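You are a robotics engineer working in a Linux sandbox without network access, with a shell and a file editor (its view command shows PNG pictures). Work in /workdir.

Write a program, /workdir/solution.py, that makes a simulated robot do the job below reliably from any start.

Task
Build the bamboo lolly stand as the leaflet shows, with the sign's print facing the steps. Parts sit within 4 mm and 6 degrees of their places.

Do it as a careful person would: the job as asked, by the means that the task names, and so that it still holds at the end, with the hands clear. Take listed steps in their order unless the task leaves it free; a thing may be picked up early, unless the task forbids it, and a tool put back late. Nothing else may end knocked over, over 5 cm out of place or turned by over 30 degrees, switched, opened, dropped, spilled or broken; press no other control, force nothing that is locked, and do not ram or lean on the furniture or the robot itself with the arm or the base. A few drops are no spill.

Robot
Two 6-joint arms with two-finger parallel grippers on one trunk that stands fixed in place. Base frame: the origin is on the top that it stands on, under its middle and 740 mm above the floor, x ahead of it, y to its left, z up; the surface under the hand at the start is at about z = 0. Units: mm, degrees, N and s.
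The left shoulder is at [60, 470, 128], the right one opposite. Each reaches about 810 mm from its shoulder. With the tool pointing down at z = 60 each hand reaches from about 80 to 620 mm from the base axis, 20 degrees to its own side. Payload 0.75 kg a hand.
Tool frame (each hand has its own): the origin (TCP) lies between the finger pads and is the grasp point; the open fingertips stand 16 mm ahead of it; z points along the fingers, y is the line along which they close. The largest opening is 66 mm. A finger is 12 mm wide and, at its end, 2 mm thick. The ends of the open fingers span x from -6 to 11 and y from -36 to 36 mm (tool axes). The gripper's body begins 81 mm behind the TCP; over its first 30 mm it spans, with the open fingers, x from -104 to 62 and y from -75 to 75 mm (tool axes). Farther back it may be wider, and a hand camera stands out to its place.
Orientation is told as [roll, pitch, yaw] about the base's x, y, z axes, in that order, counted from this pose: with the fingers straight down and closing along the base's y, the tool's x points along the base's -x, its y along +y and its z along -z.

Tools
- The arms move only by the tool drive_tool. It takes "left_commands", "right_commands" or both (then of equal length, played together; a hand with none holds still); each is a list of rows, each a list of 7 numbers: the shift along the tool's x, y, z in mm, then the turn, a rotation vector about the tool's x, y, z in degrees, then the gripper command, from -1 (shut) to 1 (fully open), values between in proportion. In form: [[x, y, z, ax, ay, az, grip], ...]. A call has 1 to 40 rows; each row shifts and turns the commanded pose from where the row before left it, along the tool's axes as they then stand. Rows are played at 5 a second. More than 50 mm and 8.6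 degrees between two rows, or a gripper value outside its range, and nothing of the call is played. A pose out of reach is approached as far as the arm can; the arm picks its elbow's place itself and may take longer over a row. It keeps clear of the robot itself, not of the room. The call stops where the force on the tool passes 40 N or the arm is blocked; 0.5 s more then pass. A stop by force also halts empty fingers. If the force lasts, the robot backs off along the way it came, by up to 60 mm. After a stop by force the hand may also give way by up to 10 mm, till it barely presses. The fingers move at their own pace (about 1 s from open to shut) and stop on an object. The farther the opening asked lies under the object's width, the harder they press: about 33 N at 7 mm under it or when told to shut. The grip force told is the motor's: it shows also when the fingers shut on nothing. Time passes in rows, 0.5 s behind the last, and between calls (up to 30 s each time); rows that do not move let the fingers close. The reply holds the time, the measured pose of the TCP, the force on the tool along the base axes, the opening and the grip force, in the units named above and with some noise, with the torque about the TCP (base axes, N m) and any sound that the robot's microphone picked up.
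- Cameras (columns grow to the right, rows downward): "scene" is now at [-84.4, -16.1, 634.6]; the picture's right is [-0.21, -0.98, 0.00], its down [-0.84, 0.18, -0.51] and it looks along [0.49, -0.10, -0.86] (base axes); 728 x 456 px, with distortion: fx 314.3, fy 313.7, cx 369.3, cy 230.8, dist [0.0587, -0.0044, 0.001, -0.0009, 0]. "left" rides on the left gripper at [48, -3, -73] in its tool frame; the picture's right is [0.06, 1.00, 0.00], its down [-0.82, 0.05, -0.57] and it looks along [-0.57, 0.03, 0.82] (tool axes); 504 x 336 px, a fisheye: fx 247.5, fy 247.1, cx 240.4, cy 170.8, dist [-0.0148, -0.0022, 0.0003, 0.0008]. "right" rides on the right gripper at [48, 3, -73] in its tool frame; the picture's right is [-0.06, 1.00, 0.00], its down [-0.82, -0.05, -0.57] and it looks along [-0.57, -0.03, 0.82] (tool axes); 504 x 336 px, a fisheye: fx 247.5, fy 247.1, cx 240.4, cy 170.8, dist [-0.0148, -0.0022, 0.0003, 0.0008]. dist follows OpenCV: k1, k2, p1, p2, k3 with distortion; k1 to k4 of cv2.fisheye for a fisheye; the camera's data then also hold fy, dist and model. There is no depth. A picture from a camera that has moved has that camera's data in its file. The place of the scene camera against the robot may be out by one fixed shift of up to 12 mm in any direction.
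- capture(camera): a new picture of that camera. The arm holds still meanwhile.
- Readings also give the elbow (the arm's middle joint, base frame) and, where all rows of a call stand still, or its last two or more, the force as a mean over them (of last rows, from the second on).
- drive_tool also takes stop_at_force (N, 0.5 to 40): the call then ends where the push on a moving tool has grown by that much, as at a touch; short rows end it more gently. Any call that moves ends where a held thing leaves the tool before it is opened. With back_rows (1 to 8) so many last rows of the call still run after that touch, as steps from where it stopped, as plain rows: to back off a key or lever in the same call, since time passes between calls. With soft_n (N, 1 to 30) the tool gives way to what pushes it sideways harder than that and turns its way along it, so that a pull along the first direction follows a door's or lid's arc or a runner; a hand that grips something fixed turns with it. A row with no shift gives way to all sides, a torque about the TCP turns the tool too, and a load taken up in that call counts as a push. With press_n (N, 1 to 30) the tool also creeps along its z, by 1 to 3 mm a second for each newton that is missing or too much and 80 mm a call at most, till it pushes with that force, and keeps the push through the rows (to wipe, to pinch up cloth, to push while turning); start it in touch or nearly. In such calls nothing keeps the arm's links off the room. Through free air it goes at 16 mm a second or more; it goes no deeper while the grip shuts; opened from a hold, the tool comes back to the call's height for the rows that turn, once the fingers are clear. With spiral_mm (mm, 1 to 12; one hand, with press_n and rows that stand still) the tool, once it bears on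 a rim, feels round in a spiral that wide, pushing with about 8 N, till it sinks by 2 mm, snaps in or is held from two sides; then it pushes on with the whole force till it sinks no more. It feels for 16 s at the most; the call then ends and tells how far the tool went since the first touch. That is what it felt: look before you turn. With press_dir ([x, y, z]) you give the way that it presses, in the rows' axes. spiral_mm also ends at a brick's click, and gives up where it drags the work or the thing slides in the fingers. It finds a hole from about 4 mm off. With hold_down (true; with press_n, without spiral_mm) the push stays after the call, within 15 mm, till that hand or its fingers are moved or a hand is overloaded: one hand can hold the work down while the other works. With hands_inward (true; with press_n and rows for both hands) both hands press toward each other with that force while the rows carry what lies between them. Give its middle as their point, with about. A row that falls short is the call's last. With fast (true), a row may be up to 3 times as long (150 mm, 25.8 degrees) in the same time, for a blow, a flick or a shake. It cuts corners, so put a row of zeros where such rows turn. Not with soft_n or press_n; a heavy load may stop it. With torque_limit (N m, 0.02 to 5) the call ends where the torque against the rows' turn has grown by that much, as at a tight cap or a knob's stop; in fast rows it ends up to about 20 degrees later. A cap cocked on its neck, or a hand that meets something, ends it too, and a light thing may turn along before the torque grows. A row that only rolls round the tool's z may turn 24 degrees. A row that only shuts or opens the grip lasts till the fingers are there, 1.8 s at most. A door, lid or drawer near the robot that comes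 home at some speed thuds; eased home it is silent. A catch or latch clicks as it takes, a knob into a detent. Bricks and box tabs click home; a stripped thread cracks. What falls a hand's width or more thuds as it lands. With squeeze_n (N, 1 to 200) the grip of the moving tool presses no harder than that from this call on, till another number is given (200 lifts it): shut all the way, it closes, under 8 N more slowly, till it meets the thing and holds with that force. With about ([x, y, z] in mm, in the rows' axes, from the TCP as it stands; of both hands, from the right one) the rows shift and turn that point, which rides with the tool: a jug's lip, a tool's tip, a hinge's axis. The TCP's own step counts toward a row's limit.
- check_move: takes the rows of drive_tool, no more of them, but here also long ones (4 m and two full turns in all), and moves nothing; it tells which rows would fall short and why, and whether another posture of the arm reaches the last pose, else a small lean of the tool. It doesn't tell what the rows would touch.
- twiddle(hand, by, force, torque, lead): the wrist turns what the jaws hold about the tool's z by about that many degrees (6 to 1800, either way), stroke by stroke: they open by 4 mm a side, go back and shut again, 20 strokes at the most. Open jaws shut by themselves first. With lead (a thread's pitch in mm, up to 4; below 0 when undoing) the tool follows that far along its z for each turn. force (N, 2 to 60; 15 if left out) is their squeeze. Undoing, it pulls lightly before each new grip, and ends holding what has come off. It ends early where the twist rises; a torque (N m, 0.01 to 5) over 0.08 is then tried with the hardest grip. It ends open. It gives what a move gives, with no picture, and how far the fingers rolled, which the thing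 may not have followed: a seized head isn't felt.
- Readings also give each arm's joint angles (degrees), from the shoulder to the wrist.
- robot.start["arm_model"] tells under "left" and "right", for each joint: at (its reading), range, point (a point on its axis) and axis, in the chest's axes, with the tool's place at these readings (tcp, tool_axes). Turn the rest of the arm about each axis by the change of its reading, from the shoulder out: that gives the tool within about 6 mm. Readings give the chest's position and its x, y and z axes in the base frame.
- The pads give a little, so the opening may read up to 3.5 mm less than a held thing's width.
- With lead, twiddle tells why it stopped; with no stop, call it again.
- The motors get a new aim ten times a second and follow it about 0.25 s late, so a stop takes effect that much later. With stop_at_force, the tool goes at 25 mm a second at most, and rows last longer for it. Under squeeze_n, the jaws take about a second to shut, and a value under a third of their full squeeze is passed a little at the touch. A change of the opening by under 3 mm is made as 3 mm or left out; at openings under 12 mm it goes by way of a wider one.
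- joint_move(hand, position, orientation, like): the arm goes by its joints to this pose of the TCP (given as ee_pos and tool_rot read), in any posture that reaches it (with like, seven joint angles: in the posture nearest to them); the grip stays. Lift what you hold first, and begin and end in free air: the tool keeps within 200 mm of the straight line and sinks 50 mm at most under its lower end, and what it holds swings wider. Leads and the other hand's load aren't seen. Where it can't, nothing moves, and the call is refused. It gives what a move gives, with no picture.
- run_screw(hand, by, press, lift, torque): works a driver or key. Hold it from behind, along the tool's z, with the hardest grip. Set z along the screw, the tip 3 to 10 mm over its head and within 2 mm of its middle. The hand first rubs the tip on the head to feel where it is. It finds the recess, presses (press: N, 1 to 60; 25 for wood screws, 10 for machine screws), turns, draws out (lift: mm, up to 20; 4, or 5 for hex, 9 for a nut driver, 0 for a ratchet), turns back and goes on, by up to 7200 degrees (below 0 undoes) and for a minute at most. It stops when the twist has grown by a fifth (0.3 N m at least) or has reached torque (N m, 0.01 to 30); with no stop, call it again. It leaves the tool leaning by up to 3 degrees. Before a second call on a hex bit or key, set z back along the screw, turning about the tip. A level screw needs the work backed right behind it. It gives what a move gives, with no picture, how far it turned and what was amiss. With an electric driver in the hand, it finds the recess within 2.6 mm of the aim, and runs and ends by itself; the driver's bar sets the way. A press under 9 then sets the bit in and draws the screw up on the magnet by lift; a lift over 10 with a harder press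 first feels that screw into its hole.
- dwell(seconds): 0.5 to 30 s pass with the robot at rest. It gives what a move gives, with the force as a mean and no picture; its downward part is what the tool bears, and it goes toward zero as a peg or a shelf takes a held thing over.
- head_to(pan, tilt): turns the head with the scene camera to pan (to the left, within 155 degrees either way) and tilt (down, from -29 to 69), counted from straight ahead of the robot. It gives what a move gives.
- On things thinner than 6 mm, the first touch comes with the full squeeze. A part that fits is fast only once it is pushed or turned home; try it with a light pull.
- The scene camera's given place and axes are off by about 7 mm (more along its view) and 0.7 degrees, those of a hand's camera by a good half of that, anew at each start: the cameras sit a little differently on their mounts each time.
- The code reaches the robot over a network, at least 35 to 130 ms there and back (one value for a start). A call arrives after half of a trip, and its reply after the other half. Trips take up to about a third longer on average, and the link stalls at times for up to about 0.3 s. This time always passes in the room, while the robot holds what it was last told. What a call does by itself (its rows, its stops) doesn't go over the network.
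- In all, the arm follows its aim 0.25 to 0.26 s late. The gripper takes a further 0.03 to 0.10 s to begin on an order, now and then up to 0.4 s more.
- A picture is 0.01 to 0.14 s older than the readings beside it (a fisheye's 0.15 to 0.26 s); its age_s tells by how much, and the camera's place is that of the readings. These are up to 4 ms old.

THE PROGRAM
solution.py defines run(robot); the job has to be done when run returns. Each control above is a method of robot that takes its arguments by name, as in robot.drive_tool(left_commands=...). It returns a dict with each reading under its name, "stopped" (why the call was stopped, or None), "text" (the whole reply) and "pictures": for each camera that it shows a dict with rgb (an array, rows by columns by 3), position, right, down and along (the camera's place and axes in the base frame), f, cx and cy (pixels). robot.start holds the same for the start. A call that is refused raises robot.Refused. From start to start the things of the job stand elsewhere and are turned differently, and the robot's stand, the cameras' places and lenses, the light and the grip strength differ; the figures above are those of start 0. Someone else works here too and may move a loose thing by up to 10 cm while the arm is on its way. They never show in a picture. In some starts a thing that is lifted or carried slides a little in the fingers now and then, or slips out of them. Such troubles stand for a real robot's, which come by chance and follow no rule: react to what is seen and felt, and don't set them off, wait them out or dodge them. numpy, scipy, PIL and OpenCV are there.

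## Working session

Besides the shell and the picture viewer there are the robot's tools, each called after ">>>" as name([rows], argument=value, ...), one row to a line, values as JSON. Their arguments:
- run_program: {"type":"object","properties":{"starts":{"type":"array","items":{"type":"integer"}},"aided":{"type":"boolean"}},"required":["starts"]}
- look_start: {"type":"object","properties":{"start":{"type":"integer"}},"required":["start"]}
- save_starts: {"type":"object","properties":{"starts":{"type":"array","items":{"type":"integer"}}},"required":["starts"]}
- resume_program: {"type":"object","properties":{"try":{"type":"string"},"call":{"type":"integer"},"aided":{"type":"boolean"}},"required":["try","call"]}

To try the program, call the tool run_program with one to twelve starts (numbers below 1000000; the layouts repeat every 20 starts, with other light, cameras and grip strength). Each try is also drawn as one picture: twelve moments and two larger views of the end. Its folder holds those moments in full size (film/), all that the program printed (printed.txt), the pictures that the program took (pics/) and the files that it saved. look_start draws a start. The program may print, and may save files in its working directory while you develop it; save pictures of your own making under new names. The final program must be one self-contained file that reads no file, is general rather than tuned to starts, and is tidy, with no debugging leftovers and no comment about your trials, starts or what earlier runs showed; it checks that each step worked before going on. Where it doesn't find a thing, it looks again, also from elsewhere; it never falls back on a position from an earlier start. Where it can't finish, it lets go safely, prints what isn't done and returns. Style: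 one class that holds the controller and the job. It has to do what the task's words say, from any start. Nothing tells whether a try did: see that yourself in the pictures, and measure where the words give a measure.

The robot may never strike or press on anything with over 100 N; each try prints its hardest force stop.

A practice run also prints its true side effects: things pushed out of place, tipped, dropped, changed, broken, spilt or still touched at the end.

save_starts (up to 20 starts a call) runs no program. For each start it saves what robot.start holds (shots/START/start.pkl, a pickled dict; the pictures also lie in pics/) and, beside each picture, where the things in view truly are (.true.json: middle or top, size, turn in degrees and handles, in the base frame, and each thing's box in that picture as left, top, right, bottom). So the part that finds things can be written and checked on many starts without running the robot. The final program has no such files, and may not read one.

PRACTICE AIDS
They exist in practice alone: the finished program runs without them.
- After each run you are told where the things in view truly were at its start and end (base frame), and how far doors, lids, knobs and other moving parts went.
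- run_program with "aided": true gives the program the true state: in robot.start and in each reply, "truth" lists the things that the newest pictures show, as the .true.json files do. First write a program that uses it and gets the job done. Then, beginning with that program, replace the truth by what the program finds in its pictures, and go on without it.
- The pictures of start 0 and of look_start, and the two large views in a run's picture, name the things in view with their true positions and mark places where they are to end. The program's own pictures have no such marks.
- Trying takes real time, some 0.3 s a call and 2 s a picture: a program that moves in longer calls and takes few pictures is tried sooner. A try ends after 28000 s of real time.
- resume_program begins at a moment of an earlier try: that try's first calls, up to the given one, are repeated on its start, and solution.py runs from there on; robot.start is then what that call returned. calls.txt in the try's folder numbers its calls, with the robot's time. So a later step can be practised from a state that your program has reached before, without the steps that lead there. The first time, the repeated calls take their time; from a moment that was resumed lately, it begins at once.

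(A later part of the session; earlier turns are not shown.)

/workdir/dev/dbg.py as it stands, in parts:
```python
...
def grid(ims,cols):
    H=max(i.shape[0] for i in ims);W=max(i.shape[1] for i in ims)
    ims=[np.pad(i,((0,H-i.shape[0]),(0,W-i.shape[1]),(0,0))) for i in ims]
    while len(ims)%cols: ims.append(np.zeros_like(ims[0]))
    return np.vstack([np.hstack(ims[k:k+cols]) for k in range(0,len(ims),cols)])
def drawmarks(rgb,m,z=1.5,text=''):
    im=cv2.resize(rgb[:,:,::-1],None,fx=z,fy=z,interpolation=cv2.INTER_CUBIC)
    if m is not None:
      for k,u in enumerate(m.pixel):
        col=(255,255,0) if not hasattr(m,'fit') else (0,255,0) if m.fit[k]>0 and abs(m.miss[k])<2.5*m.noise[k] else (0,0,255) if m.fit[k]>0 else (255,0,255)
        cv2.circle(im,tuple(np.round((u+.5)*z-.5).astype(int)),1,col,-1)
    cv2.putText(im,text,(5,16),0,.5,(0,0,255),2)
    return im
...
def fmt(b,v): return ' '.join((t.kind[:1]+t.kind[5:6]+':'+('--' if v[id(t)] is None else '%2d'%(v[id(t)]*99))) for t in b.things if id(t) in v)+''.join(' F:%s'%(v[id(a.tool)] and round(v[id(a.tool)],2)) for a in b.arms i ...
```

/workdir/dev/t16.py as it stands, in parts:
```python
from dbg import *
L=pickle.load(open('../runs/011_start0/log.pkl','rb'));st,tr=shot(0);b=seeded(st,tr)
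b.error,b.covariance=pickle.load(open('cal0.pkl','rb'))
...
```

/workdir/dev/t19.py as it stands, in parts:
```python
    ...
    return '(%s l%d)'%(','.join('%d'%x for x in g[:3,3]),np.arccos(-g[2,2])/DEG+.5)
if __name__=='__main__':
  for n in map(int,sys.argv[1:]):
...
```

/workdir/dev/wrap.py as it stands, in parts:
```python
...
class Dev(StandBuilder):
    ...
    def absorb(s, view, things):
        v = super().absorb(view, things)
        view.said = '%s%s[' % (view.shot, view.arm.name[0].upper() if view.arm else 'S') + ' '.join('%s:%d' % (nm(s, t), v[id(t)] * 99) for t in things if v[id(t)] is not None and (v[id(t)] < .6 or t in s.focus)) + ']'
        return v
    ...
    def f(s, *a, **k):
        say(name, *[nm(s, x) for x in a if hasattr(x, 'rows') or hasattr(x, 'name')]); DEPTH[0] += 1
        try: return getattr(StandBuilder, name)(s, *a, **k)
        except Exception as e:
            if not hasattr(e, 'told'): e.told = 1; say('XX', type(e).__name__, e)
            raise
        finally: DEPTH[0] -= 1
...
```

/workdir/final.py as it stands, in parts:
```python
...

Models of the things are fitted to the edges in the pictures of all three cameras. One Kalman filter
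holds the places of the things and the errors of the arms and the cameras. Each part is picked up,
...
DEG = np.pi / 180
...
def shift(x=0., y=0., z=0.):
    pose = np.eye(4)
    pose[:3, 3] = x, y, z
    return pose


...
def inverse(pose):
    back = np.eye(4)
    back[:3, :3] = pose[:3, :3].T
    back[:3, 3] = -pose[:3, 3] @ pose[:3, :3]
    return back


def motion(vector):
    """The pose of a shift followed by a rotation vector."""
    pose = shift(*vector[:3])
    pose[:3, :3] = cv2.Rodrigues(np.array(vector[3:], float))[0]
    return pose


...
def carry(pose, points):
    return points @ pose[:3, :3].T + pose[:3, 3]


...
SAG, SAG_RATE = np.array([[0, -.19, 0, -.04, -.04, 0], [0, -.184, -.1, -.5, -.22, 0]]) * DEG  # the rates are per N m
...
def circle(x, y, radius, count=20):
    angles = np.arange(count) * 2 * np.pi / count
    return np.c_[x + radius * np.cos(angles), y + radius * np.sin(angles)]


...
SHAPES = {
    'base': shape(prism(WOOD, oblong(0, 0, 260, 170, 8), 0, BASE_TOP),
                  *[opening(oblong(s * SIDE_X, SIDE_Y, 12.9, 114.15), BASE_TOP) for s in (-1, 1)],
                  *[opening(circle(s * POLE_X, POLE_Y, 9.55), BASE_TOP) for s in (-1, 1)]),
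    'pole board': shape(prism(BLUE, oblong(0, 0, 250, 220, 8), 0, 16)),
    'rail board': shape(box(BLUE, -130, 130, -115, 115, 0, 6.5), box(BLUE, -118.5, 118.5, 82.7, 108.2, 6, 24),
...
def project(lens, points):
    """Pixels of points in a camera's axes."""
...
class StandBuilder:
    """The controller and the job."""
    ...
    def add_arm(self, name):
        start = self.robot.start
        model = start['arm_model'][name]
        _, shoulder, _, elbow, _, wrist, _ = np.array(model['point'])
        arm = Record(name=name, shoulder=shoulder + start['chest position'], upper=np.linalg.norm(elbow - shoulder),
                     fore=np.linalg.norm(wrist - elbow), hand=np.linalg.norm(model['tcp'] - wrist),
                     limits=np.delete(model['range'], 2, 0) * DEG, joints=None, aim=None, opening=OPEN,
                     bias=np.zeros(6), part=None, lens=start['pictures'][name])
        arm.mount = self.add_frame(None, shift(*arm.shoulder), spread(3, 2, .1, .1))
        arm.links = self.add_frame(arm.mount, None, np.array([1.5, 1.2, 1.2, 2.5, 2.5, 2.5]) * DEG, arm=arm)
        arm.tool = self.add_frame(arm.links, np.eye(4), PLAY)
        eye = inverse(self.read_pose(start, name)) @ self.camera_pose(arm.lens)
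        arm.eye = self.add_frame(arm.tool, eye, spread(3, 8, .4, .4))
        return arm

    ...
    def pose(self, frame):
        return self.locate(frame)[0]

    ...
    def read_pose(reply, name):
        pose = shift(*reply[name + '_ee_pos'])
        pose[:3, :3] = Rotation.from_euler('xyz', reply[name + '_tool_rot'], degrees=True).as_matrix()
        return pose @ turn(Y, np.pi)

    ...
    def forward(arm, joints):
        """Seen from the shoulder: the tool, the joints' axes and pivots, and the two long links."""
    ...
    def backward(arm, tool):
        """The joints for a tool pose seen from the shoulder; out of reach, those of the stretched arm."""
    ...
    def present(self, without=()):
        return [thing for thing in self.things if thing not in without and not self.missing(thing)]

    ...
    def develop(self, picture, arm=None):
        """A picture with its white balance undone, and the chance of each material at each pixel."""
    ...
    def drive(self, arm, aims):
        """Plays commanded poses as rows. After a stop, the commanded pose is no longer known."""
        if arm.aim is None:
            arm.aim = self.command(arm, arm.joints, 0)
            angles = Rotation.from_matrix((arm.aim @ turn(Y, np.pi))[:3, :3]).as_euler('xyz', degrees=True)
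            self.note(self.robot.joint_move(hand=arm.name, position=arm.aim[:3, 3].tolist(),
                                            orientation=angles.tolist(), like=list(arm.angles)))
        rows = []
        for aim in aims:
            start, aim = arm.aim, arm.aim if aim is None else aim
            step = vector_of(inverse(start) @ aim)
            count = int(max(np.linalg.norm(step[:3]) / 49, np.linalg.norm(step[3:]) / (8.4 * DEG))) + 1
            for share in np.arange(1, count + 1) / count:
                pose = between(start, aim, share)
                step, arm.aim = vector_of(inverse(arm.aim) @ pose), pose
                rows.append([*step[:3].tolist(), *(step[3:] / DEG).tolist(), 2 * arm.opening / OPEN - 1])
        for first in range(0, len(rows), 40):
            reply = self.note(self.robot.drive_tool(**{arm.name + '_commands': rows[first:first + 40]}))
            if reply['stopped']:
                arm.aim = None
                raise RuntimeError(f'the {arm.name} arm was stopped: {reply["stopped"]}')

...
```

View /workdir/runs/012_start3/film.png

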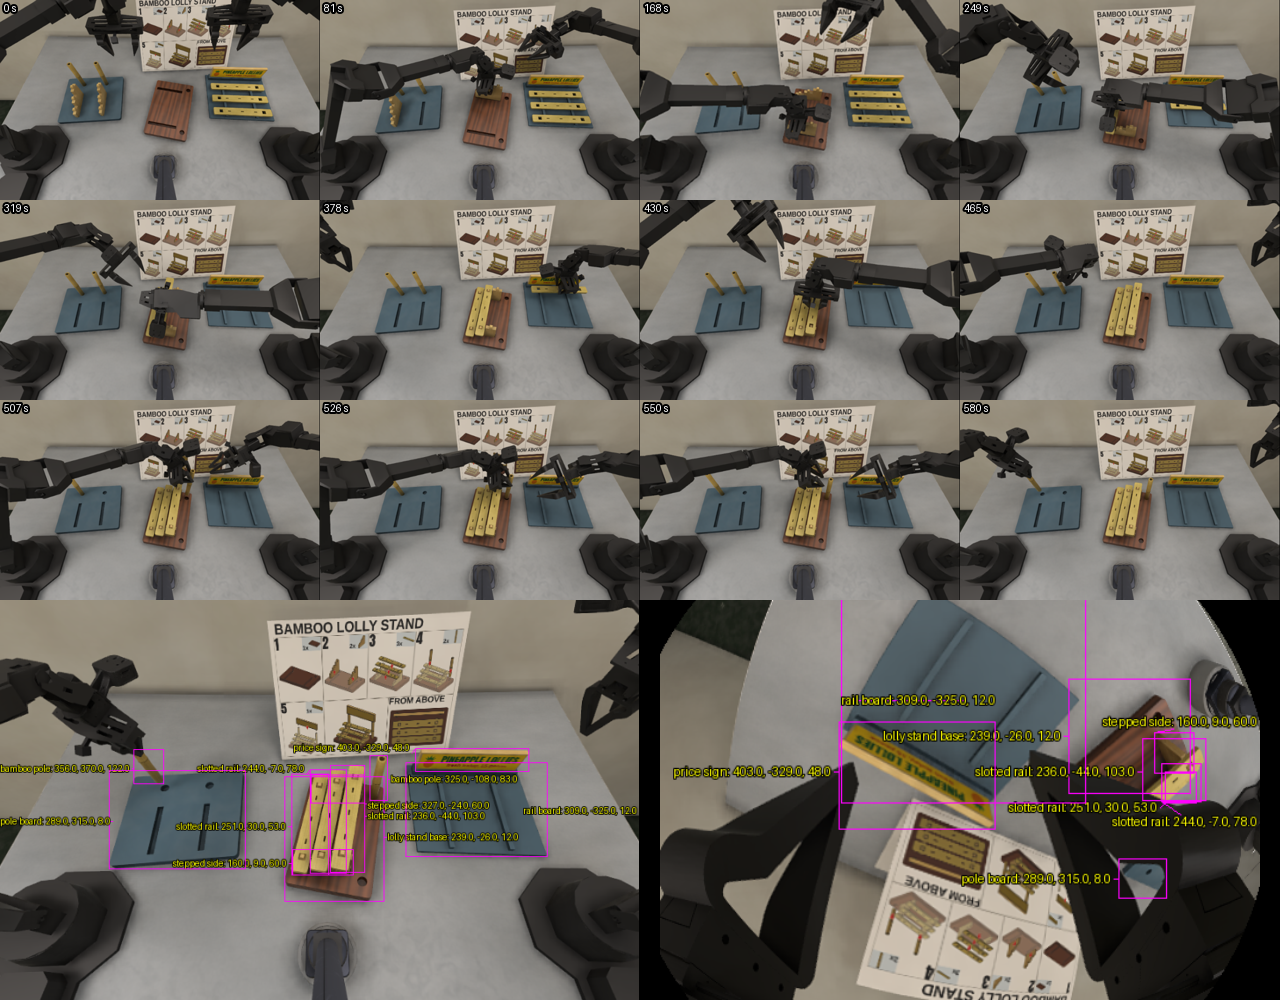

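```bash
cd /workdir/runs/012_start3; wc -l log.txt; head -110 log.txt | cut -c1-200; tail -32 log.txt | cut -c1-200
```

```text
265 log.txt
   0    0  survey
   0    0   route l 1 [-24. -24.  96.  -0. 108.  11.]
   2    4   route r 1 [ 24. -24.  96.   0. 108. -11.]
   7    9   search poB
   7    9   search raB
   7    9   search ba
   7    9   search leE
  11   13   1.0L[ba:73 poB:86 si0:83 si1:90 po5:62 po6:56] 1.1R[ba:98 raB:70 ra2:98 ra3:99 ra4:63 si7:87] 1.2S[ba:96 poB:98 raB:62 si0:98 si1:94 ra2:57 ra3:57 ra4:64 po5:88 po6:90 si7:92] ba[ 0.6 -0.6
  11   13  build_in si0
  11   13   plan si0 left (0,8,52 l15-) 0.1 None
  11   13   pick si0
  11   13    reach_for left si0
  11   13     route l 4 [-57. -13. 130.  17.  58. -68.]
  15   23     2.0L[ba:55 poB:92 si0:82] 2.1S[poB:99 si0:86 ra2:57 ra3:57] poB[ 1.7  2.5 -0.  -0.  -0.  -0.2]
  16   26     move l [ 12.    2.9 -29.2] err [-0.1  0.1  0. ] [-0.6 -0.2 -0.7]
  19   27     3.0L[poB:99 si0:82] 3.1S[poB:99 si0:75 ra2:57 ra3:57]
  20   29     move l [  7.3   0.3 -22.4] err [-0.1  0.   0.3] [ 0.1 -1.3  0.8]
  22   30     4.0L[si0:69]
  23   32     grip l 0 11.3
  24   34    move l [ 0.  0. 45.] err [-0.1  0.3  0.3] [-1.3  2.1 -3.5]
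  27   36    5.0L[] 5.1S[ra2:57 ra3:57]
  27   36   plan si0 left (0,8,52 l14-) 0.0 None
  27   36   put_in left si0
  27   36    route l 2 [-59.  39.  55.  -9.  77.  44.]
  32   47    6.0L[ba:98 si0:68] 6.1S[ba:98 si0:73 ra2:57 ra3:57] miss [ 1.2  0.7 51.2  1.3  0.7 50.8] sd1.10
  32   47    route r 3 [  25.    3.  109.   45.   59. -125.]
  37   57    7.0R[ba:78 si0:77] 7.1L[ba:97 si0:67] 7.2S[ba:98 si0:82 ra2:57 ra3:57] ba[ 1.9  0.8  0.  -0.   0.  -0.3] miss [ 1.9  0.8 50.1  2.9  0.6 49.3] sd0.64
  38   60    move l [ -2.6  -0.3 -17.6] err [0.1 0.3 0. ] [-0.4  1.1 -1.8]
  38   60    route r 3 [19. 20. 89. 63. 84. 82.]
  44   76    8.0R[ba:98 si0:84] 8.1L[ba:99 si0:66] 8.2S[ba:98 si0:85 ra2:57 ra3:57] miss [-0.7 -0.2 34.3 -0.9 -0.1 34.1] sd0.54
  45   79    move l [  1.    0.2 -13.2] err [-0.  -0.   0.2] [-0.6 -0.2  0.1]
  49   80    9.0R[ba:95 si0:84] 9.1L[ba:95 si0:65] 9.2S[ba:97 si0:83 ra2:58 ra3:57] miss [-0.4  0.2 20.9 -1.   0.4 20.7] sd0.50
  50   82    move l [ 0.7 -0.3  8.2] err [ 0.1  0.4 -0.6] [-0.3  0.9 -3.7]
  51   84    move l [ 0.3 -0.9 -4.3] err [-0.1 -0.   0.4] [ 1.1 -0.4  2.7]
  55   85    10.0R[ba:94 si0:80] 10.1L[ba:99 si0:64] 10.2S[ba:97 si0:93 ra2:57 ra3:57] miss [ 1.4 -0.5 23.2  0.8 -0.3 23.3] sd0.47
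  56   87    move l [-1.   0.3  5.7] err [ 0.2  0.1 -0.1] [ 0.2  0.6 -3.9]
  57   89    move l [-0.2 -0.6 -4.1] err [-0.1 -0.2  0.4] [0.5 0.1 0.6]
  61   90    11.0R[ba:97 si0:69] 11.1L[ba:85 si0:67] 11.2S[ba:98 si0:83 ra2:57 ra3:58] miss [ 0.8  0.1 21.2  0.5  0.1 21.3] sd0.56
  62   92    move l [ -0.5  -0.2 -13.3] err [ 0.1  0.2 -0. ] [0.7 0.3 2.4]
  63   94    move l [ -0.7  -0.3 -15.4] err [-0.   0.  -0.1] [ 0.7 -0.4  5.3]
  67   95    12.0R[ba:95 si0:79] 12.1L[ba:94 si0:58] 12.2S[ba:97 si0:77 ra2:57 ra3:57] miss [ 0.6 -0.3  0.6  0.8 -0.3 -0.1] sd0.78
  67   95    let_go left
  68   98     grip l 36 35.4
  69  101     move l [ 2.9 14.1 53.1] err [ 0.2 -0.1 -0.2] [-1.4  0.6 -2.3]
  73  102    13.0R[ba:96 si0:79] 13.1L[ba:96 raB:47 si0:96] 13.2S[ba:98 si0:75 ra2:57 ra3:57]
  73  102  build_in si1
  73  102   plan si1 left (0,8,52 l15-) 0.1 None
  73  102   pick si1
  73  102    route r 3 [ 26. -24.  96.  -2. 105. -11.]
  75  113    reach_for left si1
  75  113     route l 3 [-40. -30. 143.  14.  58. -49.]
  79  122     14.0L[poB:98 si1:87] 14.1S[poB:99 si1:92 ra2:57 ra3:57]
  80  124     move l [  8.6   2.1 -31.1] err [0.  0.2 0.1] [-0.2 -0.3  1. ]
  83  125     15.0L[poB:98 si1:75] 15.1S[poB:99 si1:81 ra2:57 ra3:57]
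  84  128     move l [  6.9   0.6 -23.9] err [ 0.1 -0.  -0.6] [0.1 0.1 1.3]
  86  129     16.0L[si1:87]
  87  131     grip l 0 11.3
  88  133    move l [ 0.  0. 45.] err [-0.5  0.3  0.3] [-0.8  0.8 -2.3]
  91  134    17.0L[] 17.1S[ra2:58 ra3:57]
  91  134   plan si1 left (0,8,52 l15-) 0.0 None
  91  134   put_in left si1
  91  134    route l 3 [-76.  18.  89.  -6.  61.  29.]
  96  149    18.0L[ba:99 si1:70] 18.1S[ba:99 ra2:57 ra3:57] si1[ 0.6  0.  -0.2 -0.1 -0.5  0.2] miss [-0.5  0.2 52.   0.3  0.  51.4] sd1.49
  96  149    route r 1 [ 37.  11. 108.  60.  82.  18.]
 101  156    19.0R[ba:93 si1:80] 19.1L[ba:99 si1:64] 19.2S[ba:98 si1:91 ra2:57 ra3:57 ra4:54] miss [-1.3  0.9 50.  -0.4  0.7 48.7] sd0.62
 102  159    move l [  0.4  -0.2 -17.3] err [0.1 0.1 0.1] [-0.3 -0.3 -0.2]
 102  159    route r 4 [42. 20. 80. 54. 89. 86.]
 108  171    20.0R[ba:95 si1:87 ra2:46] 20.1L[ba:99 si1:60] 20.2S[ba:94 si1:91 ra2:57 ra3:57] miss [-0.5  0.5 29.7 -0.5  0.5 29. ] sd0.53
 109  174    move l [ 0.5 -0.2 -8.3] err [ 0.   0.2 -0.2] [-0.3 -0.1  0.7]
 113  175    21.0R[ba:97 si1:95 ra2:44] 21.1L[ba:99 si1:68] 21.2S[ba:95 ra2:59 ra3:57] miss [-0.4  0.5 21.5 -0.5  0.5 21.3] sd0.57
 114  178    move l [  0.3  -0.4 -13.4] err [ 0.1  0.  -0.2] [ 0.3 -0.1  0.7]
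 115  179    move l [ -0.3   0.1 -13.7] err [ 0.  -0.1 -0.1] [ 0.2 -0.3  5. ]
 119  180    22.0R[ba:90 si1:94 ra2:44] 22.1L[ba:99 si1:60] 22.2S[ba:93 ra3:58] si1[ 0.  -0.4  0.  -0.6 -0.   0. ] miss [ 0.2 -0.2  0.6  0.4 -0.2 -0. ] sd0.77
 119  180    let_go left
 120  184     grip l 36 35.4
 121  186     move l [ 2.6 14.1 53.1] err [ 0.   0.1 -0. ] [-0.2  1.8 -4.3]
 125  187    23.0R[ba:88 si1:83 ra2:46] 23.1L[ba:94 si1:94] 23.2S[ba:96 si1:64 ra3:57 ra4:59]
 125  187  build_in ra2
 125  187   plan ra2 right (0,0,7 l15+) 1.1 None
 125  187   pick ra2
 125  187    route l 1 [-24. -23.  96.   1. 109.  11.]
 126  193    reach_for right ra2
 126  193     route r 2 [ 56.  -9. 132. -10.  66. -30.]
 131  205     24.0R[raB:77 ra2:98] 24.1S[raB:73 ra2:76]
 132  207     move r [ -0.4  -9.3 -28.2] err [-0.  -0.   0.1] [ 0.6  0.7 -0.2]
 135  209     25.0R[raB:80 ra2:97] 25.1S[raB:72 ra2:81]
 136  211     move r [ -1.1  -6.4 -23.2] err [ 0.2 -0.2 -0.1] [0.2 1.  0.1]
 138  212     26.0R[ra2:97]
 139  214     grip r 0 31.1
 140  216    move r [ 0.  0. 45.] err [-0.4  0.4 -0.3] [-2.3 -2.6 -3.7]
 143  218    27.0R[] 27.1S[ra4:59]
 143  218   plan ra2 right (0,0,6 l15+) 0.0 None
 143  218   put_in right ra2
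 143  218    route r 4 [ 77.  36.  61. -17.  77. -92.]
 148  231    28.0R[ba:98 ra2:86] 28.1S[ba:96] miss [-0.4 -2.1 45.9 -0.4 -2.1 47.3] sd1.55
 148  231    route l 1 [-39. -25. 146. -65.  38.  91.]
 153  239    29.0L[ba:59 ra2:80] 29.1R[ba:92 ra2:85] 29.2S[ba:96 si1:58] miss [ 0.9 -1.1 47.   0.9 -0.9 47.9] sd0.63
 154  242    move r [ -0.9   1.  -18. ] err [-0.1  0.1  0.3] [ 0.7 -0.4 -1.1]
 154  242    route l 2 [-58. -11.  97.   1.  75.  68.]
 159  249    30.0L[ba:77 ra2:93] 30.1R[ba:86 ra2:92] 30.2S[ba:95] miss [ 0.5 -1.  26.4  0.6 -0.4 26.2] sd0.46
 160  251    move r [-0.6  0.7 -7.8] err [-0.1 -0.2 -0.3] [-0.5 -0.5 -1.7]
 164  252    31.0L[ba:79 ra2:90] 31.1R[ba:86 ra2:88] 31.2S[ba:97] miss [-0.1 -0.1 16.4 -0.2 -0.9 17. ] sd0.39
 165  254    move r [0.2 0.5 9.8] err [-0.4 -0.1 -0.2] [ 0.3 -0.1 -2.3]
 166  256    move r [-0.3  0.1 -5.7] err [-0.   0.1  0.2] [ 0.2 -0.1  0.5]
 170  257    32.0L[ba:64 ra2:85] 32.1R[ba:92 ra2:92] 32.2S[ba:97] miss [-0.1 -0.6 18.9  0.   0.1 18.9] sd0.39
 171  259    move r [  0.1   0.2 -13.4] err [0.3 0.1 0.1] [0.2 0.3 2.8]
 172  261    move r [ -0.2  -0.3 -13.3] err [ 0.4 -0.  -0. ] [0.1 0.9 5.1]
 176  262    33.0L[ba:72 ra2:91] 33.1R[ba:76 ra2:99] 33.2S[ba:94] ra2[-0.2 -0.1  0.2 -1.1  0.1 -0. ] miss [ 0.1  1.5  0.4 -0.1  0.9  0.4] sd0.42
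 176  262    let_go right
 177  264     grip r 56 56.2
 386  543    let_go left
 387  546     grip l 42 41.3
 388  549     move l [ 0.4 40.2 37.6] err [-0.1 -0.3  0.3] [ 0.5 -2.8 -0.1]
 392  550    74.0R[ba:93 po5:77] 74.1L[po5:55] 74.2S[ba:84 si1:52 ra3:36 po5:91] po5[ 0.7 -0.2  0.1  0.3  0.2  0.1]
 392  550  build_in po6
 392  550   plan po6 left (0,0,110 l15-) 0.0 None
 392  550   pick po6
 392  550    route r 2 [ 26. -24.  96.  -2. 104. -11.]
 393  558    reach_for left po6
 393  558     route l 2 [-17. -18. 122.  -1.  63.  10.]
 397  566     75.0L[poB:96 po6:68] 75.1S[poB:98 si1:52 ra3:46 po6:90]
 398  569     move l [  4.4  -2.8 -32.7] err [ 0.  -0.1  0. ] [ 0.9 -0.7  1.3]
 401  570     76.0L[poB:96 po6:63] 76.1S[poB:98 si1:52 ra3:46 po6:82]
 402  573     move l [  4.9  -2.2 -24.5] err [-0.  -0.  -0.3] [-0.1  0.7  0.4]
 404  574     77.0L[po6:54]
 405  575     grip l 0 16.4
 406  578    move l [ 0.  0. 45.] err [0.3 0.5 0.2] [-1.5 -0.4 -3.9]
 409  579    78.0L[po6:56] 78.1S[si1:52 ra3:46]
 409  579   plan po6 left (0,0,109 l14-) 0.0 None
 409  579   put_in left po6
 409  579    XX RuntimeError there is no free way for the left arm
 409  579    truth ba [239.0, -26.0, 12.0] 169.0 0 est-true [-3.3 -0.9  0. ]
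 409  579    truth poB [289.0, 315.0, 8.0] -86.0 0 est-true [ 1.  -1.6 -0. ]
 409  579    truth raB [309.0, -325.0, 12.0] -92.0 0 est-true [-8.3 -3.1 -0. ]
 409  579    truth si0 [327.0, -24.0, 60.0] 169.0 0 est-true [-3.9 -2.6 -0.5]
 409  579    truth si1 [160.0, 9.0, 60.0] 169.0 0 est-true [-3.2 -0.3 -0.3]
 409  579    truth ra2 [251.0, 30.0, 53.0] -11.0 0 est-true [-3.  -1.3 -0.4]
 409  579    truth ra3 [244.0, -7.0, 78.0] -11.0 0 est-true [-3.3 -1.2 -0.5]
 409  579    truth ra4 [236.0, -44.0, 103.0] 169.0 0 est-true [-3.6 -1.1 -0.9]
 409  579    truth po5 [325.0, -108.0, 83.0] 110.0 0 est-true [-4.5 -2.7 -0.7]
 409  579    truth po6 [356.0, 370.0, 122.0] -87.0 1 est-true [ 1.8 -3.6 -0. ]
 409  579    truth si7 [403.0, -329.0, 48.0] -92.0 0 est-true [-6.7 -4.2 -1. ]
```

```bash
cd /workdir/runs/012_start3; sed -n '111,233p' log.txt | grep -v -E "route|grip|let_go|reach_for|pick|build_in" | sed 's/  */ /g' | cut -c1-190 | tail -62
cat > /workdir/dev/view.py <<'E'
# view.py RUN snap.k [snap.k ...] [z=..] : overlays after re-running the look
from dbg import *
class Run:
    def __init__(s,d):
        s.d=glob.glob(f'/workdir/runs/{d}*')[0];s.start,s.log,s.snaps=pickle.load(open(s.d+'/log.pkl','rb'))
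        s.files=[f for f in sorted(glob.glob(s.d+'/pics/*.png'),key=lambda f:int(f.split('/')[-1].split('_')[0])) if '/000_' not in f];s.caps=[(kw['camera'],o) for n,kw,o in s.log if n=='capture']
    def builder(s,i):
        import copy
        b=StandBuilder.__new__(StandBuilder);vars(b).update(copy.deepcopy(s.snaps[i][2]));b.robot=None
        for a in b.arms: a.lens=dict(a.lens,rgb=np.zeros(a.lens['rgb'],np.uint8))
        return b
    def load(s,i):
        b=s.builder(i);first,eyes,_=s.snaps[i];views=[]
        for k,e in enumerate(eyes):
            c,o=s.caps[first+k];p=dict(o['pictures'][c],rgb=cv2.imread(s.files[first+k])[:,:,::-1].copy());views.append(b.develop(p,e and b.arms[e-1]))
        return b,views
def crop(b,v,t,size,z,raw=False):
    u=project(v.lens,carry(inverse(b.pose(v.frame))@b.pose(t),SHAPES[t.kind].middle));im=drawmarks(v.lens['rgb'],None if raw else v.marks,z)
    return cv2.getRectSubPix(im,size,tuple(map(float,u*z)))
if __name__=='__main__':
    R=Run(sys.argv[1]);opt=dict(a.split('=') for a in sys.argv[2:] if '=' in a);ims=[]
    for a in sys.argv[2:]:
        if '=' in a: continue
        a,*f=a.split(':');i,k=map(int,a.split('.'));b,views=R.load(i)
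        for j,v in enumerate(views[:k+1]): r=b.absorb(v,b.present([b.carriers['leaflet']]))
        print(a,fmt(b,r));z=float(opt.get('z',1.3 if v.arm else .9))
        if f:
            t=(b.parts+b.things)[int(f[0])];z=float(f[1]) if f[1:] else 3
            if 'both' in opt: ims.append(crop(b,v,t,(480,420),z,True))
            im=crop(b,v,t,(480,420),z);cv2.putText(im,a,(5,16),0,.5,(0,0,255),2);ims.append(im)
        else: ims.append(drawmarks(v.lens['rgb'],None if 'raw' in opt else v.marks,z,a))
    cv2.imwrite('/workdir/dev/m1.png',grid(ims,min(len(ims),int(opt.get('c',4 if f else 3)))))
E
cd /workdir/dev; python3 view.py 012 77.0:6:2 76.0:6:2 5.1:3:4 33.0:2:2 22.1:1:1.7 20.0:2:4 both=1
```

```text
 248 372 move r [ 0.1 -0.6 -24.8] err [0.3 0. 0. ] [ 0.4 -0.7 0. ]
 250 373 48.0R[ba:40 raB:58 ra4:98]
 252 377 move r [ 0. 0. 45.] err [-0.7 0.2 -0.2] [-2.8 -0.9 -3.7]
 255 378 49.0R[] 49.1S[si7:48]
 255 378 plan ra4 right (0,0,6 l1+) 0.0 None
 255 378 put_in right ra4
 260 389 50.0R[ba:98 ra4:92] 50.1S[ba:89 ra3:27 ra4:71] miss [-0.2 -1.9 47.8 -0.2 -1.9 48. ] sd1.12
 265 396 51.0L[ba:91 ra4:95] 51.1R[ba:98 ra4:92] 51.2S[ba:89 ra4:99] ra4[ 0.4 -0.1 0.7 -0.3 -0.2 -0. ] miss [-0.4 -0.4 48.4 -0.5 -0.4 49.2] sd0.49
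 266 399 move r [ 0.5 0.4 -19.3] err [0.1 0.1 0.2] [-0.3 -0.4 0.5]
 271 408 52.0L[ba:58 ra4:91] 52.1R[ba:98 ra4:89] 52.2S[ba:90 ra3:29 ra4:76] miss [-0.5 -1.1 27.9 -0.4 -0.6 28.2] sd0.35
 272 410 move r [ 0.5 0.9 -9.5] err [ 0. 0.1 -0.5] [-0.4 0.3 0.6]
 276 411 53.0L[ba:61 ra4:88] 53.1R[ba:99 ra4:87] 53.2S[ba:92 ra3:39 ra4:84] miss [-0.5 1.2 18.7 -0.8 -0.3 19. ] sd0.30
 277 414 move r [ 0.7 -0.4 7.7] err [0.6 0.1 0.5] [-1.3 -1.1 -5.3]
 278 415 move r [ 1.3 1.1 -2.7] err [-0.1 0. -0.1] [-0.3 1. 1.4]
 282 416 54.0L[ba:63 ra4:91] 54.1R[ba:98 ra4:88] 54.2S[ba:88 ra4:99] miss [-0.2 0.9 19.8 -0.2 0.6 19.9] sd0.30
 283 419 move r [ 0.2 -0.8 6.6] err [0.4 0.1 0.1] [-0.9 -1. -3.6]
 284 420 move r [ 0.9 1. -4.4] err [-0.3 -0.1 -0.1] [0.8 0.9 2.6]
 288 421 55.0L[ba:60 si1:54 ra4:94] 55.1R[ba:98 ra4:89] 55.2S[ba:89 si1:55 ra4:98] miss [ 1. 1. 20.7 1. 0.8 20.8] sd0.31
 289 423 move r [-1. -1. 5.7] err [0.3 0.1 0.1] [ 0.2 -1.2 -4. ]
 290 425 move r [-0.2 1.2 -4. ] err [-0.1 -0.2 0.2] [ 0.8 -0.2 2.2]
 294 426 56.0L[ba:62 si0:56 ra4:93] 56.1R[ba:99 ra4:91] 56.2S[ba:88 ra4:99] miss [ 0.5 -0.4 20.9 0.7 0.2 20.4] sd0.31
 295 428 move r [ -0.6 0.1 -15.1] err [-0.4 -0.1 -0.1] [0.6 1.3 4.4]
 299 430 57.0L[ba:60 ra4:87] 57.1R[ba:99 ra4:90] 57.2S[ba:92 si1:50 ra4:98] miss [ 0.6 1.1 10. 0.5 0.7 9.5] sd0.30
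 300 432 move r [ 0. 0. 12.] err [ 0.1 0. -0. ] [-0.2 0.1 -3. ]
 301 434 move r [-0.4 -1. 10.8] err [ 0.3 -0. -0.3] [-0.7 -0.9 -2.1]
 305 435 58.0L[ba:60 si0:59 ra4:88] 58.1R[ba:99 ra4:89] 58.2S[ba:90 ra3:37 ra4:70] miss [-0.6 -0.3 27.5 -0.7 -1. 27.8] sd0.39
 306 437 move r [ 0.7 0.7 -9.1] err [-0.6 -0.1 -0.1] [0.5 0.5 3.9]
 310 438 59.0L[ba:59 si0:49 ra4:97] 59.1R[ba:99 ra4:89] 59.2S[ba:88 ra4:99] miss [ 0.4 0.6 22.5 0.3 0.4 22. ] sd0.33
 311 441 move r [ -0.4 -0.6 -16.7] err [-0.4 -0.1 -0. ] [0.1 0.9 3.4]
 312 443 move r [ -0.1 -0.9 -13.9] err [-0.4 -0.1 -0.1] [0. 0.7 4.9]
 316 444 60.0L[ba:57 ra4:91] 60.1R[ba:99 ra4:88] 60.2S[ba:91 si1:38 ra3:38 ra4:84] miss [ 0.1 0.9 -0. 0.1 0.9 -0.5] sd0.31
 318 449 move r [ 0.5 -0.3 55. ] err [0.4 0.1 0.1] [-0.5 0.1 -2.3]
 322 450 61.0L[ba:55 ra4:77] 61.1R[ba:98 ra4:98] 61.2S[ba:90 si1:38 ra3:37 ra4:96] ra4[-0.1 -0. 0. 0.6 0. 0. ]
 322 450 plan po5 left (0,0,110 l45-) 0.8 None
 327 464 62.0L[poB:92 po5:60] 62.1S[poB:98 si1:52 ra3:47 po5:92]
 328 466 move l [ 5.3 20.4 -22. ] err [-0.4 -0. -0.1] [ 0.3 0.3 -0.3]
 331 467 63.0L[poB:93 po5:77] 63.1S[poB:98 si1:52 ra3:45]
 332 470 move l [ 4.6 16.3 -16.9] err [-0.1 -0.1 0.2] [-0.4 -0.1 0.3]
 334 471 64.0L[po5:75]
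 336 475 move l [ 0. 0. 45.] err [-0.1 -0.1 0.4] [-0.3 1. -2.9]
 339 476 65.0L[] 65.1S[si1:52 ra3:46]
 339 476 plan po5 left (0,0,110 l45-) 0.0 None
 339 476 put_in left po5
 344 493 66.0L[po5:76] 66.1S[ba:88 si1:52 ra3:43 po5:81] po5[ 0.7 0.1 0.2 -0.2 -0.7 -0.3] miss [ 1.9 2.8 52.4] sd0.66
 350 506 67.0R[ba:74 po5:77] 67.1L[po5:77] 67.2S[ba:88 si1:52 ra3:43 po5:88] po5[-0.6 0.3 -0.1 0. 0.1 -0.2] miss [ 1. 2.1 49.2] sd0.39
 351 509 move l [ -1.1 -0.7 -15.3] err [-0. 0. -0.1] [-0.1 0.7 0.6]
 356 517 68.0R[ba:98 po5:70] 68.1L[po5:80] 68.2S[ba:87 si1:52 ra3:39 po5:87] miss [ 0.3 1.4 32.1] sd0.30
 357 519 move l [-0.4 -1.1 -9.1] err [-0.1 0. 0.1] [ 0.5 0.5 -0.3]
 361 520 69.0R[ba:95 po5:67] 69.1L[po5:71] 69.2S[ba:82 si1:52 ra3:38 po5:86] po5[-0. -0.1 0. 0. -0. -1.1] miss [ 0.9 0.9 22.1] sd0.29
 362 523 move l [-0.7 -0.7 8.9] err [ 0.3 0.3 -0.2] [-0.5 1.1 -2.2]
 363 524 move l [ 0.5 -1.1 -5.8] err [-0.2 -0.1 0.2] [0.4 1. 0.6]
 367 525 70.0R[ba:97 po5:71] 70.1L[po5:71] 70.2S[ba:85 si1:52 ra3:38 po5:86] miss [ 0.8 1. 23.3] sd0.29
 368 528 move l [-0.3 -1.2 7.7] err [-0. 0.4 -0.4] [ 0.5 0.8 -3.2]
 369 529 move l [-0.5 -0.8 -4.8] err [-0.1 -0.3 0.1] [ 1.1 -0.8 3.3]
 373 530 71.0R[ba:98 si0:49 po5:69] 71.1L[po5:76] 71.2S[ba:86 si1:52 ra3:36 po5:94] po5[-0. -0.2 -0.1 -0.1 0. -0.8] miss [ 1.4 -1.3 26.1] sd0.29
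 374 533 move l [-1. 0.8 4.9] err [ 0.1 0.3 -0.3] [-0.1 0.1 -3.2]
 375 534 move l [ 0.1 -0.1 -4.8] err [-0.2 -0.2 0.5] [ 1. -0.3 2.9]
 379 535 72.0R[ba:97 si0:42 po5:70] 72.1L[po5:67] 72.2S[ba:86 si1:52 ra3:36 po5:90] po5[ 0.1 -0. -0.1 -0. -0.1 0.6] miss [ 1.8 -0.6 25.9] sd0.29
 380 537 move l [-0.9 0.4 5.2] err [ 0.1 0.5 -0.2] [-0.7 0.7 -3.3]
 381 540 move l [ 0.7 -0.7 -17.7] err [ 0.2 -0.1 0.1] [-0.7 -1.1 3. ]
 382 542 move l [ 0.7 1.1 -18. ] err [-0.4 -0.8 -0.3] [ 0.1 -1.5 7.4]
 386 543 73.0R[ba:98 po5:71] 73.1L[po5:77] 73.2S[ba:87 si1:52 ra3:36 po5:88] po5[ 1.9 0.1 -0.7 0. -1. -0.3] miss [-0.5 -1.7 1.1] sd0.38
77.0 b:-- pb:98 rb:-- s:-- s:-- r:-- r:-- r:-- p:-- p:54 s:-- F:1.0
76.0 b:-- pb:96 rb:-- s:-- s:-- r:-- r:-- r:-- p:-- p:63 s:-- F:1.0
5.1 b:97 pb:99 rb:61 s:92 s:92 r:57 r:57 r:64 p:-- p:-- s:95
33.0 b:72 pb:94 rb:89 s:75 s:-- r:91 r:83 r:82 p:-- p:-- s:-- F:1.0
22.1 b:99 pb:-- rb:-- s:-- s:60 r:-- r:-- r:-- p:-- p:-- s:--
20.0 b:95 pb:97 rb:90 s:99 s:87 r:46 r:71 r:-- p:99 p:-- s:-- F:1.0
```

View /workdir/dev/m1.png

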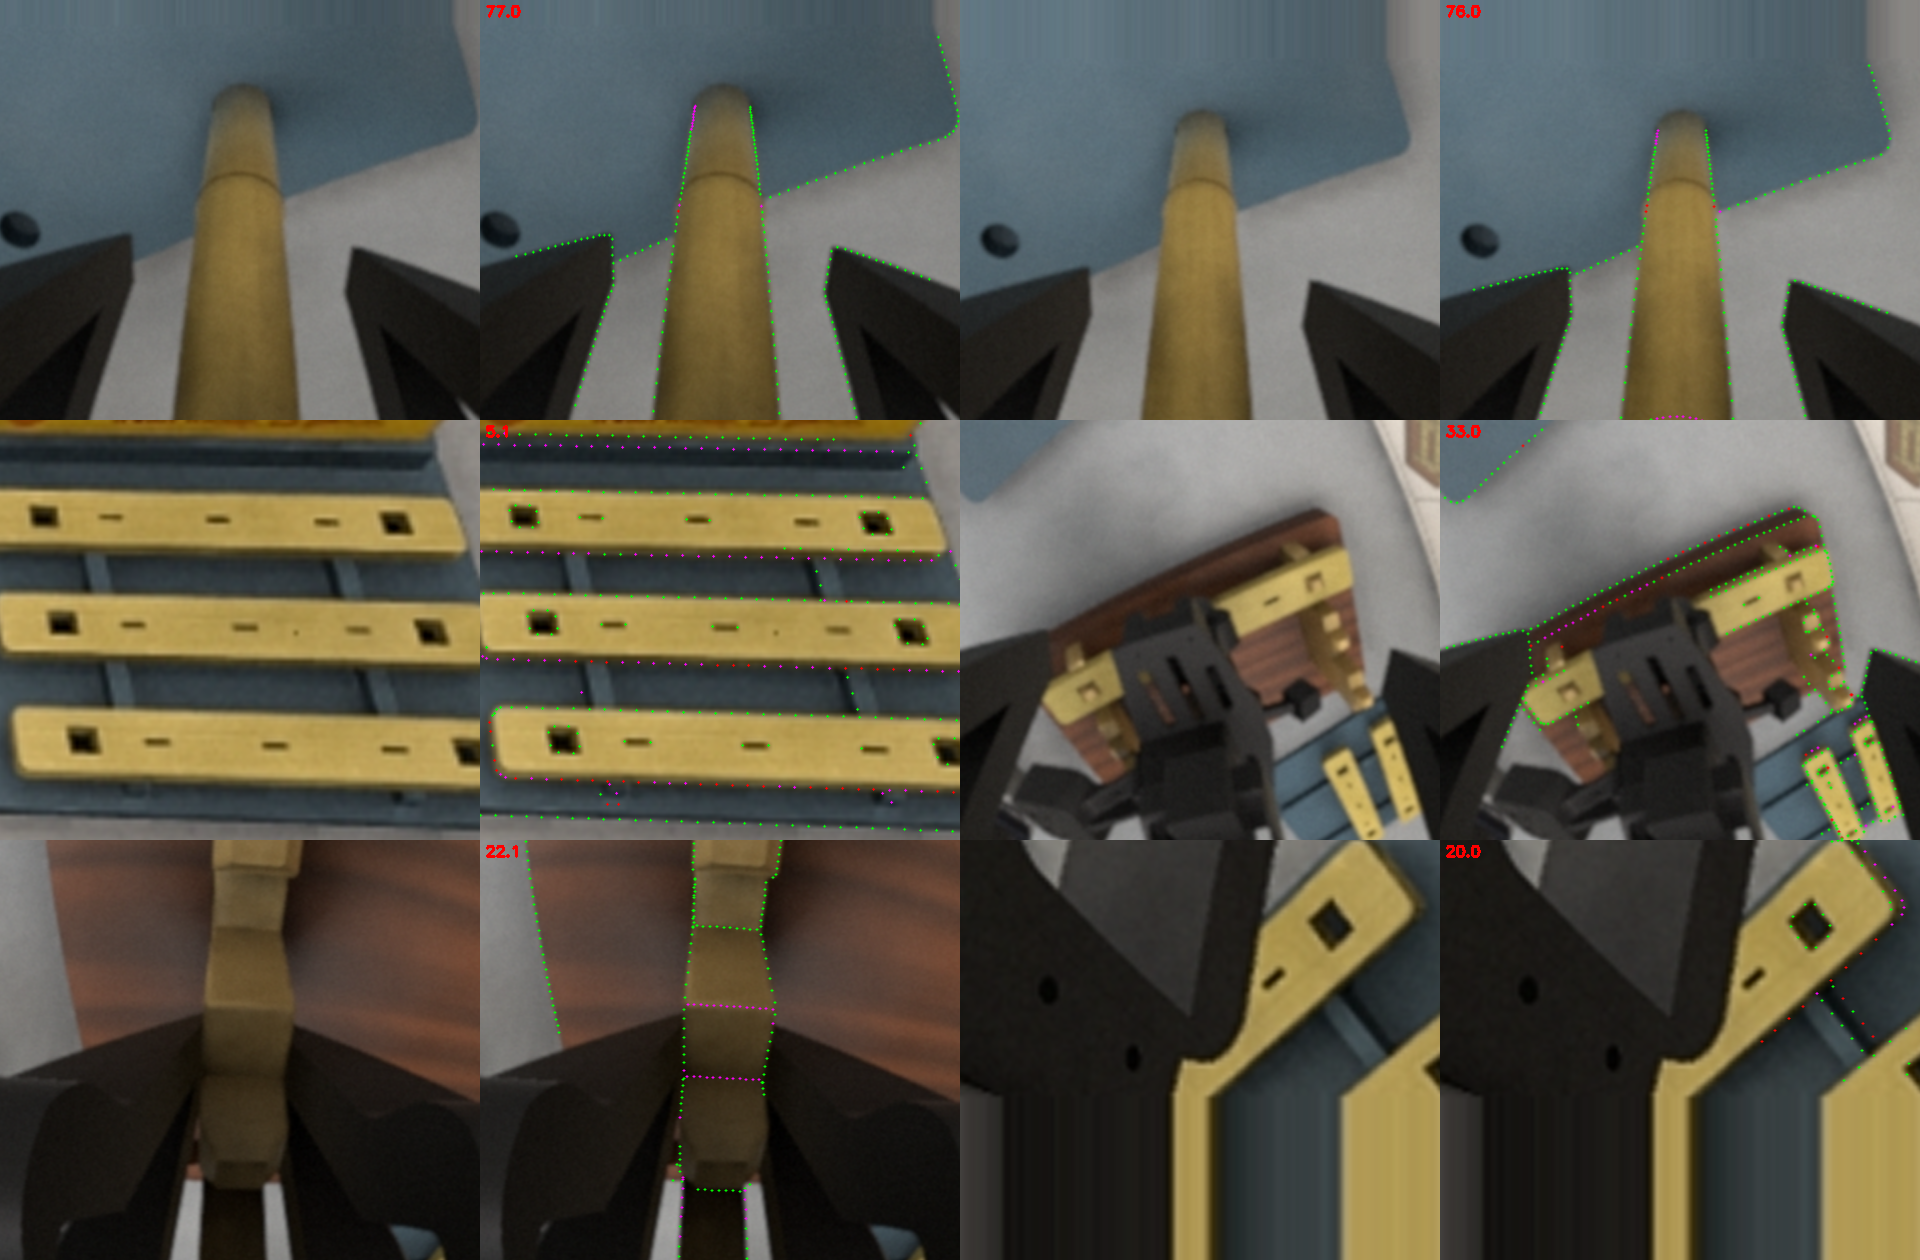

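```bash
cd /workdir/dev; cat > lag.py <<'E'
from view import *
def collect(name):
    R=Run(name);b=R.builder(0);A={a.name:a for a in b.arms};cmd={};q={};out=[];last={}
    J=lambda a,T:b.backward(a,shift(*-a.shoulder)@T)
    for i,(n,kw,o) in enumerate(R.log):
        if n=='capture': continue
        qn={h:J(a,b.read_pose(o,h)) for h,a in A.items()}
        if n=='joint_move':
            h=kw['hand'];cmd[h]=b.read_pose({h+'_ee_pos':kw['position'],h+'_tool_rot':kw['orientation']},h)
        if n=='drive_tool' and not o['stopped']:
            h=next(iter(kw)).split('_')[0];rows=np.array(kw[h+'_commands']);C=[J(A[h],cmd[h])]
            for r in rows: cmd[h]=cmd[h]@motion(r[:6]*[1,1,1,DEG,DEG,DEG]);C.append(J(A[h],cmd[h]))
            tool,axes,pivots,_=b.forward(A[h],qn[h])
            loads = (1, pivots[1:3].mean(0), 7.85), (2, pivots[2:4].mean(0), 7.35), (4, tool[:3, 3] - 110 * tool[:3, Z], 7.85)
            g=sum((np.cross(m-pivots,[0,0,-w])*axes).sum(1)*(np.arange(6)<=l) for l,m,w in loads)/1000
            e=Record(i=i+1,h=h,q0=q[h]/DEG,q1=qn[h]/DEG,C=np.array(C)/DEG,g=g,grip=rows[-1,6],later=None,dz=(tool-b.forward(A[h],q[h])[0])[2,3],t=o['clock'],run=name);out.append(e);last[h]=e
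        if n=='dwell':
            for h in last:
                if last[h].later is None: last[h].later=qn[h]/DEG
        q=qn
    return out
def scatter(xs,ys,cs,xr,yr,title):
    im=np.full((330,480,3),255,np.uint8);P=lambda x,y:(int((x-xr[0])/(xr[1]-xr[0])*480),int((yr[1]-y)/(yr[1]-yr[0])*330))
    for y in np.arange(-4,4,.5): cv2.line(im,P(xr[0],y),P(xr[1],y),(220,220,220) if y else (0,0,0));cv2.putText(im,str(y),P(xr[0],y),0,.35,(0,0,0))
    for x in np.arange(-9,9,1.): cv2.line(im,P(x,yr[0]),P(x,yr[1]),(220,220,220) if x else (0,0,0))
    for x,y,c in zip(xs,ys,cs): cv2.circle(im,P(x,y),3,c,-1)
    cv2.putText(im,title,(40,14),0,.5,(0,0,0));return im
if __name__=='__main__':
    E=[e for n in sys.argv[1:] for e in collect(n) if abs(e.C[-1]-e.C[-2])[:5].max()<.01 and abs(e.C[-1]-e.C[0]).max()>.01];ims=[]
    cs=[(255,0,0) if e.h=='left' else (0,0,255) for e in E]
    for j in range(6):
        ims.append(scatter([np.clip(e.q1[j]-e.q0[j],-3.8,3.8) for e in E],[e.C[-1,j]-e.q1[j]-(SAG+SAG_RATE*e.g)[j]/DEG for e in E],cs,(-4,4),(-2,2) if j==1 else (-.8,.8),f'j{j} lag-sag vs dq'))
    for j in (1,2): ims.append(scatter([e.g[j] for e in E],[e.C[-1,j]-e.q1[j] for e in E],[(0,160,0) if e.q1[j]-e.q0[j]>.3 else (255,0,255) if e.q1[j]-e.q0[j]<-.3 else (200,200,200) for e in E],(0,9) if j==1 else (0,5),(-3.2,.5) if j==1 else (-1.2,.5),f'j{j} lag vs g'))
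    L=[e for e in E if e.later is not None];print(np.std([e.later-e.q1 for e in L],0))
    cv2.imwrite('m1.png',grid(ims,4))
E
python3 lag.py 012
```

```text
[0.04 0.08 0.1  0.05 0.08 0.06]
```

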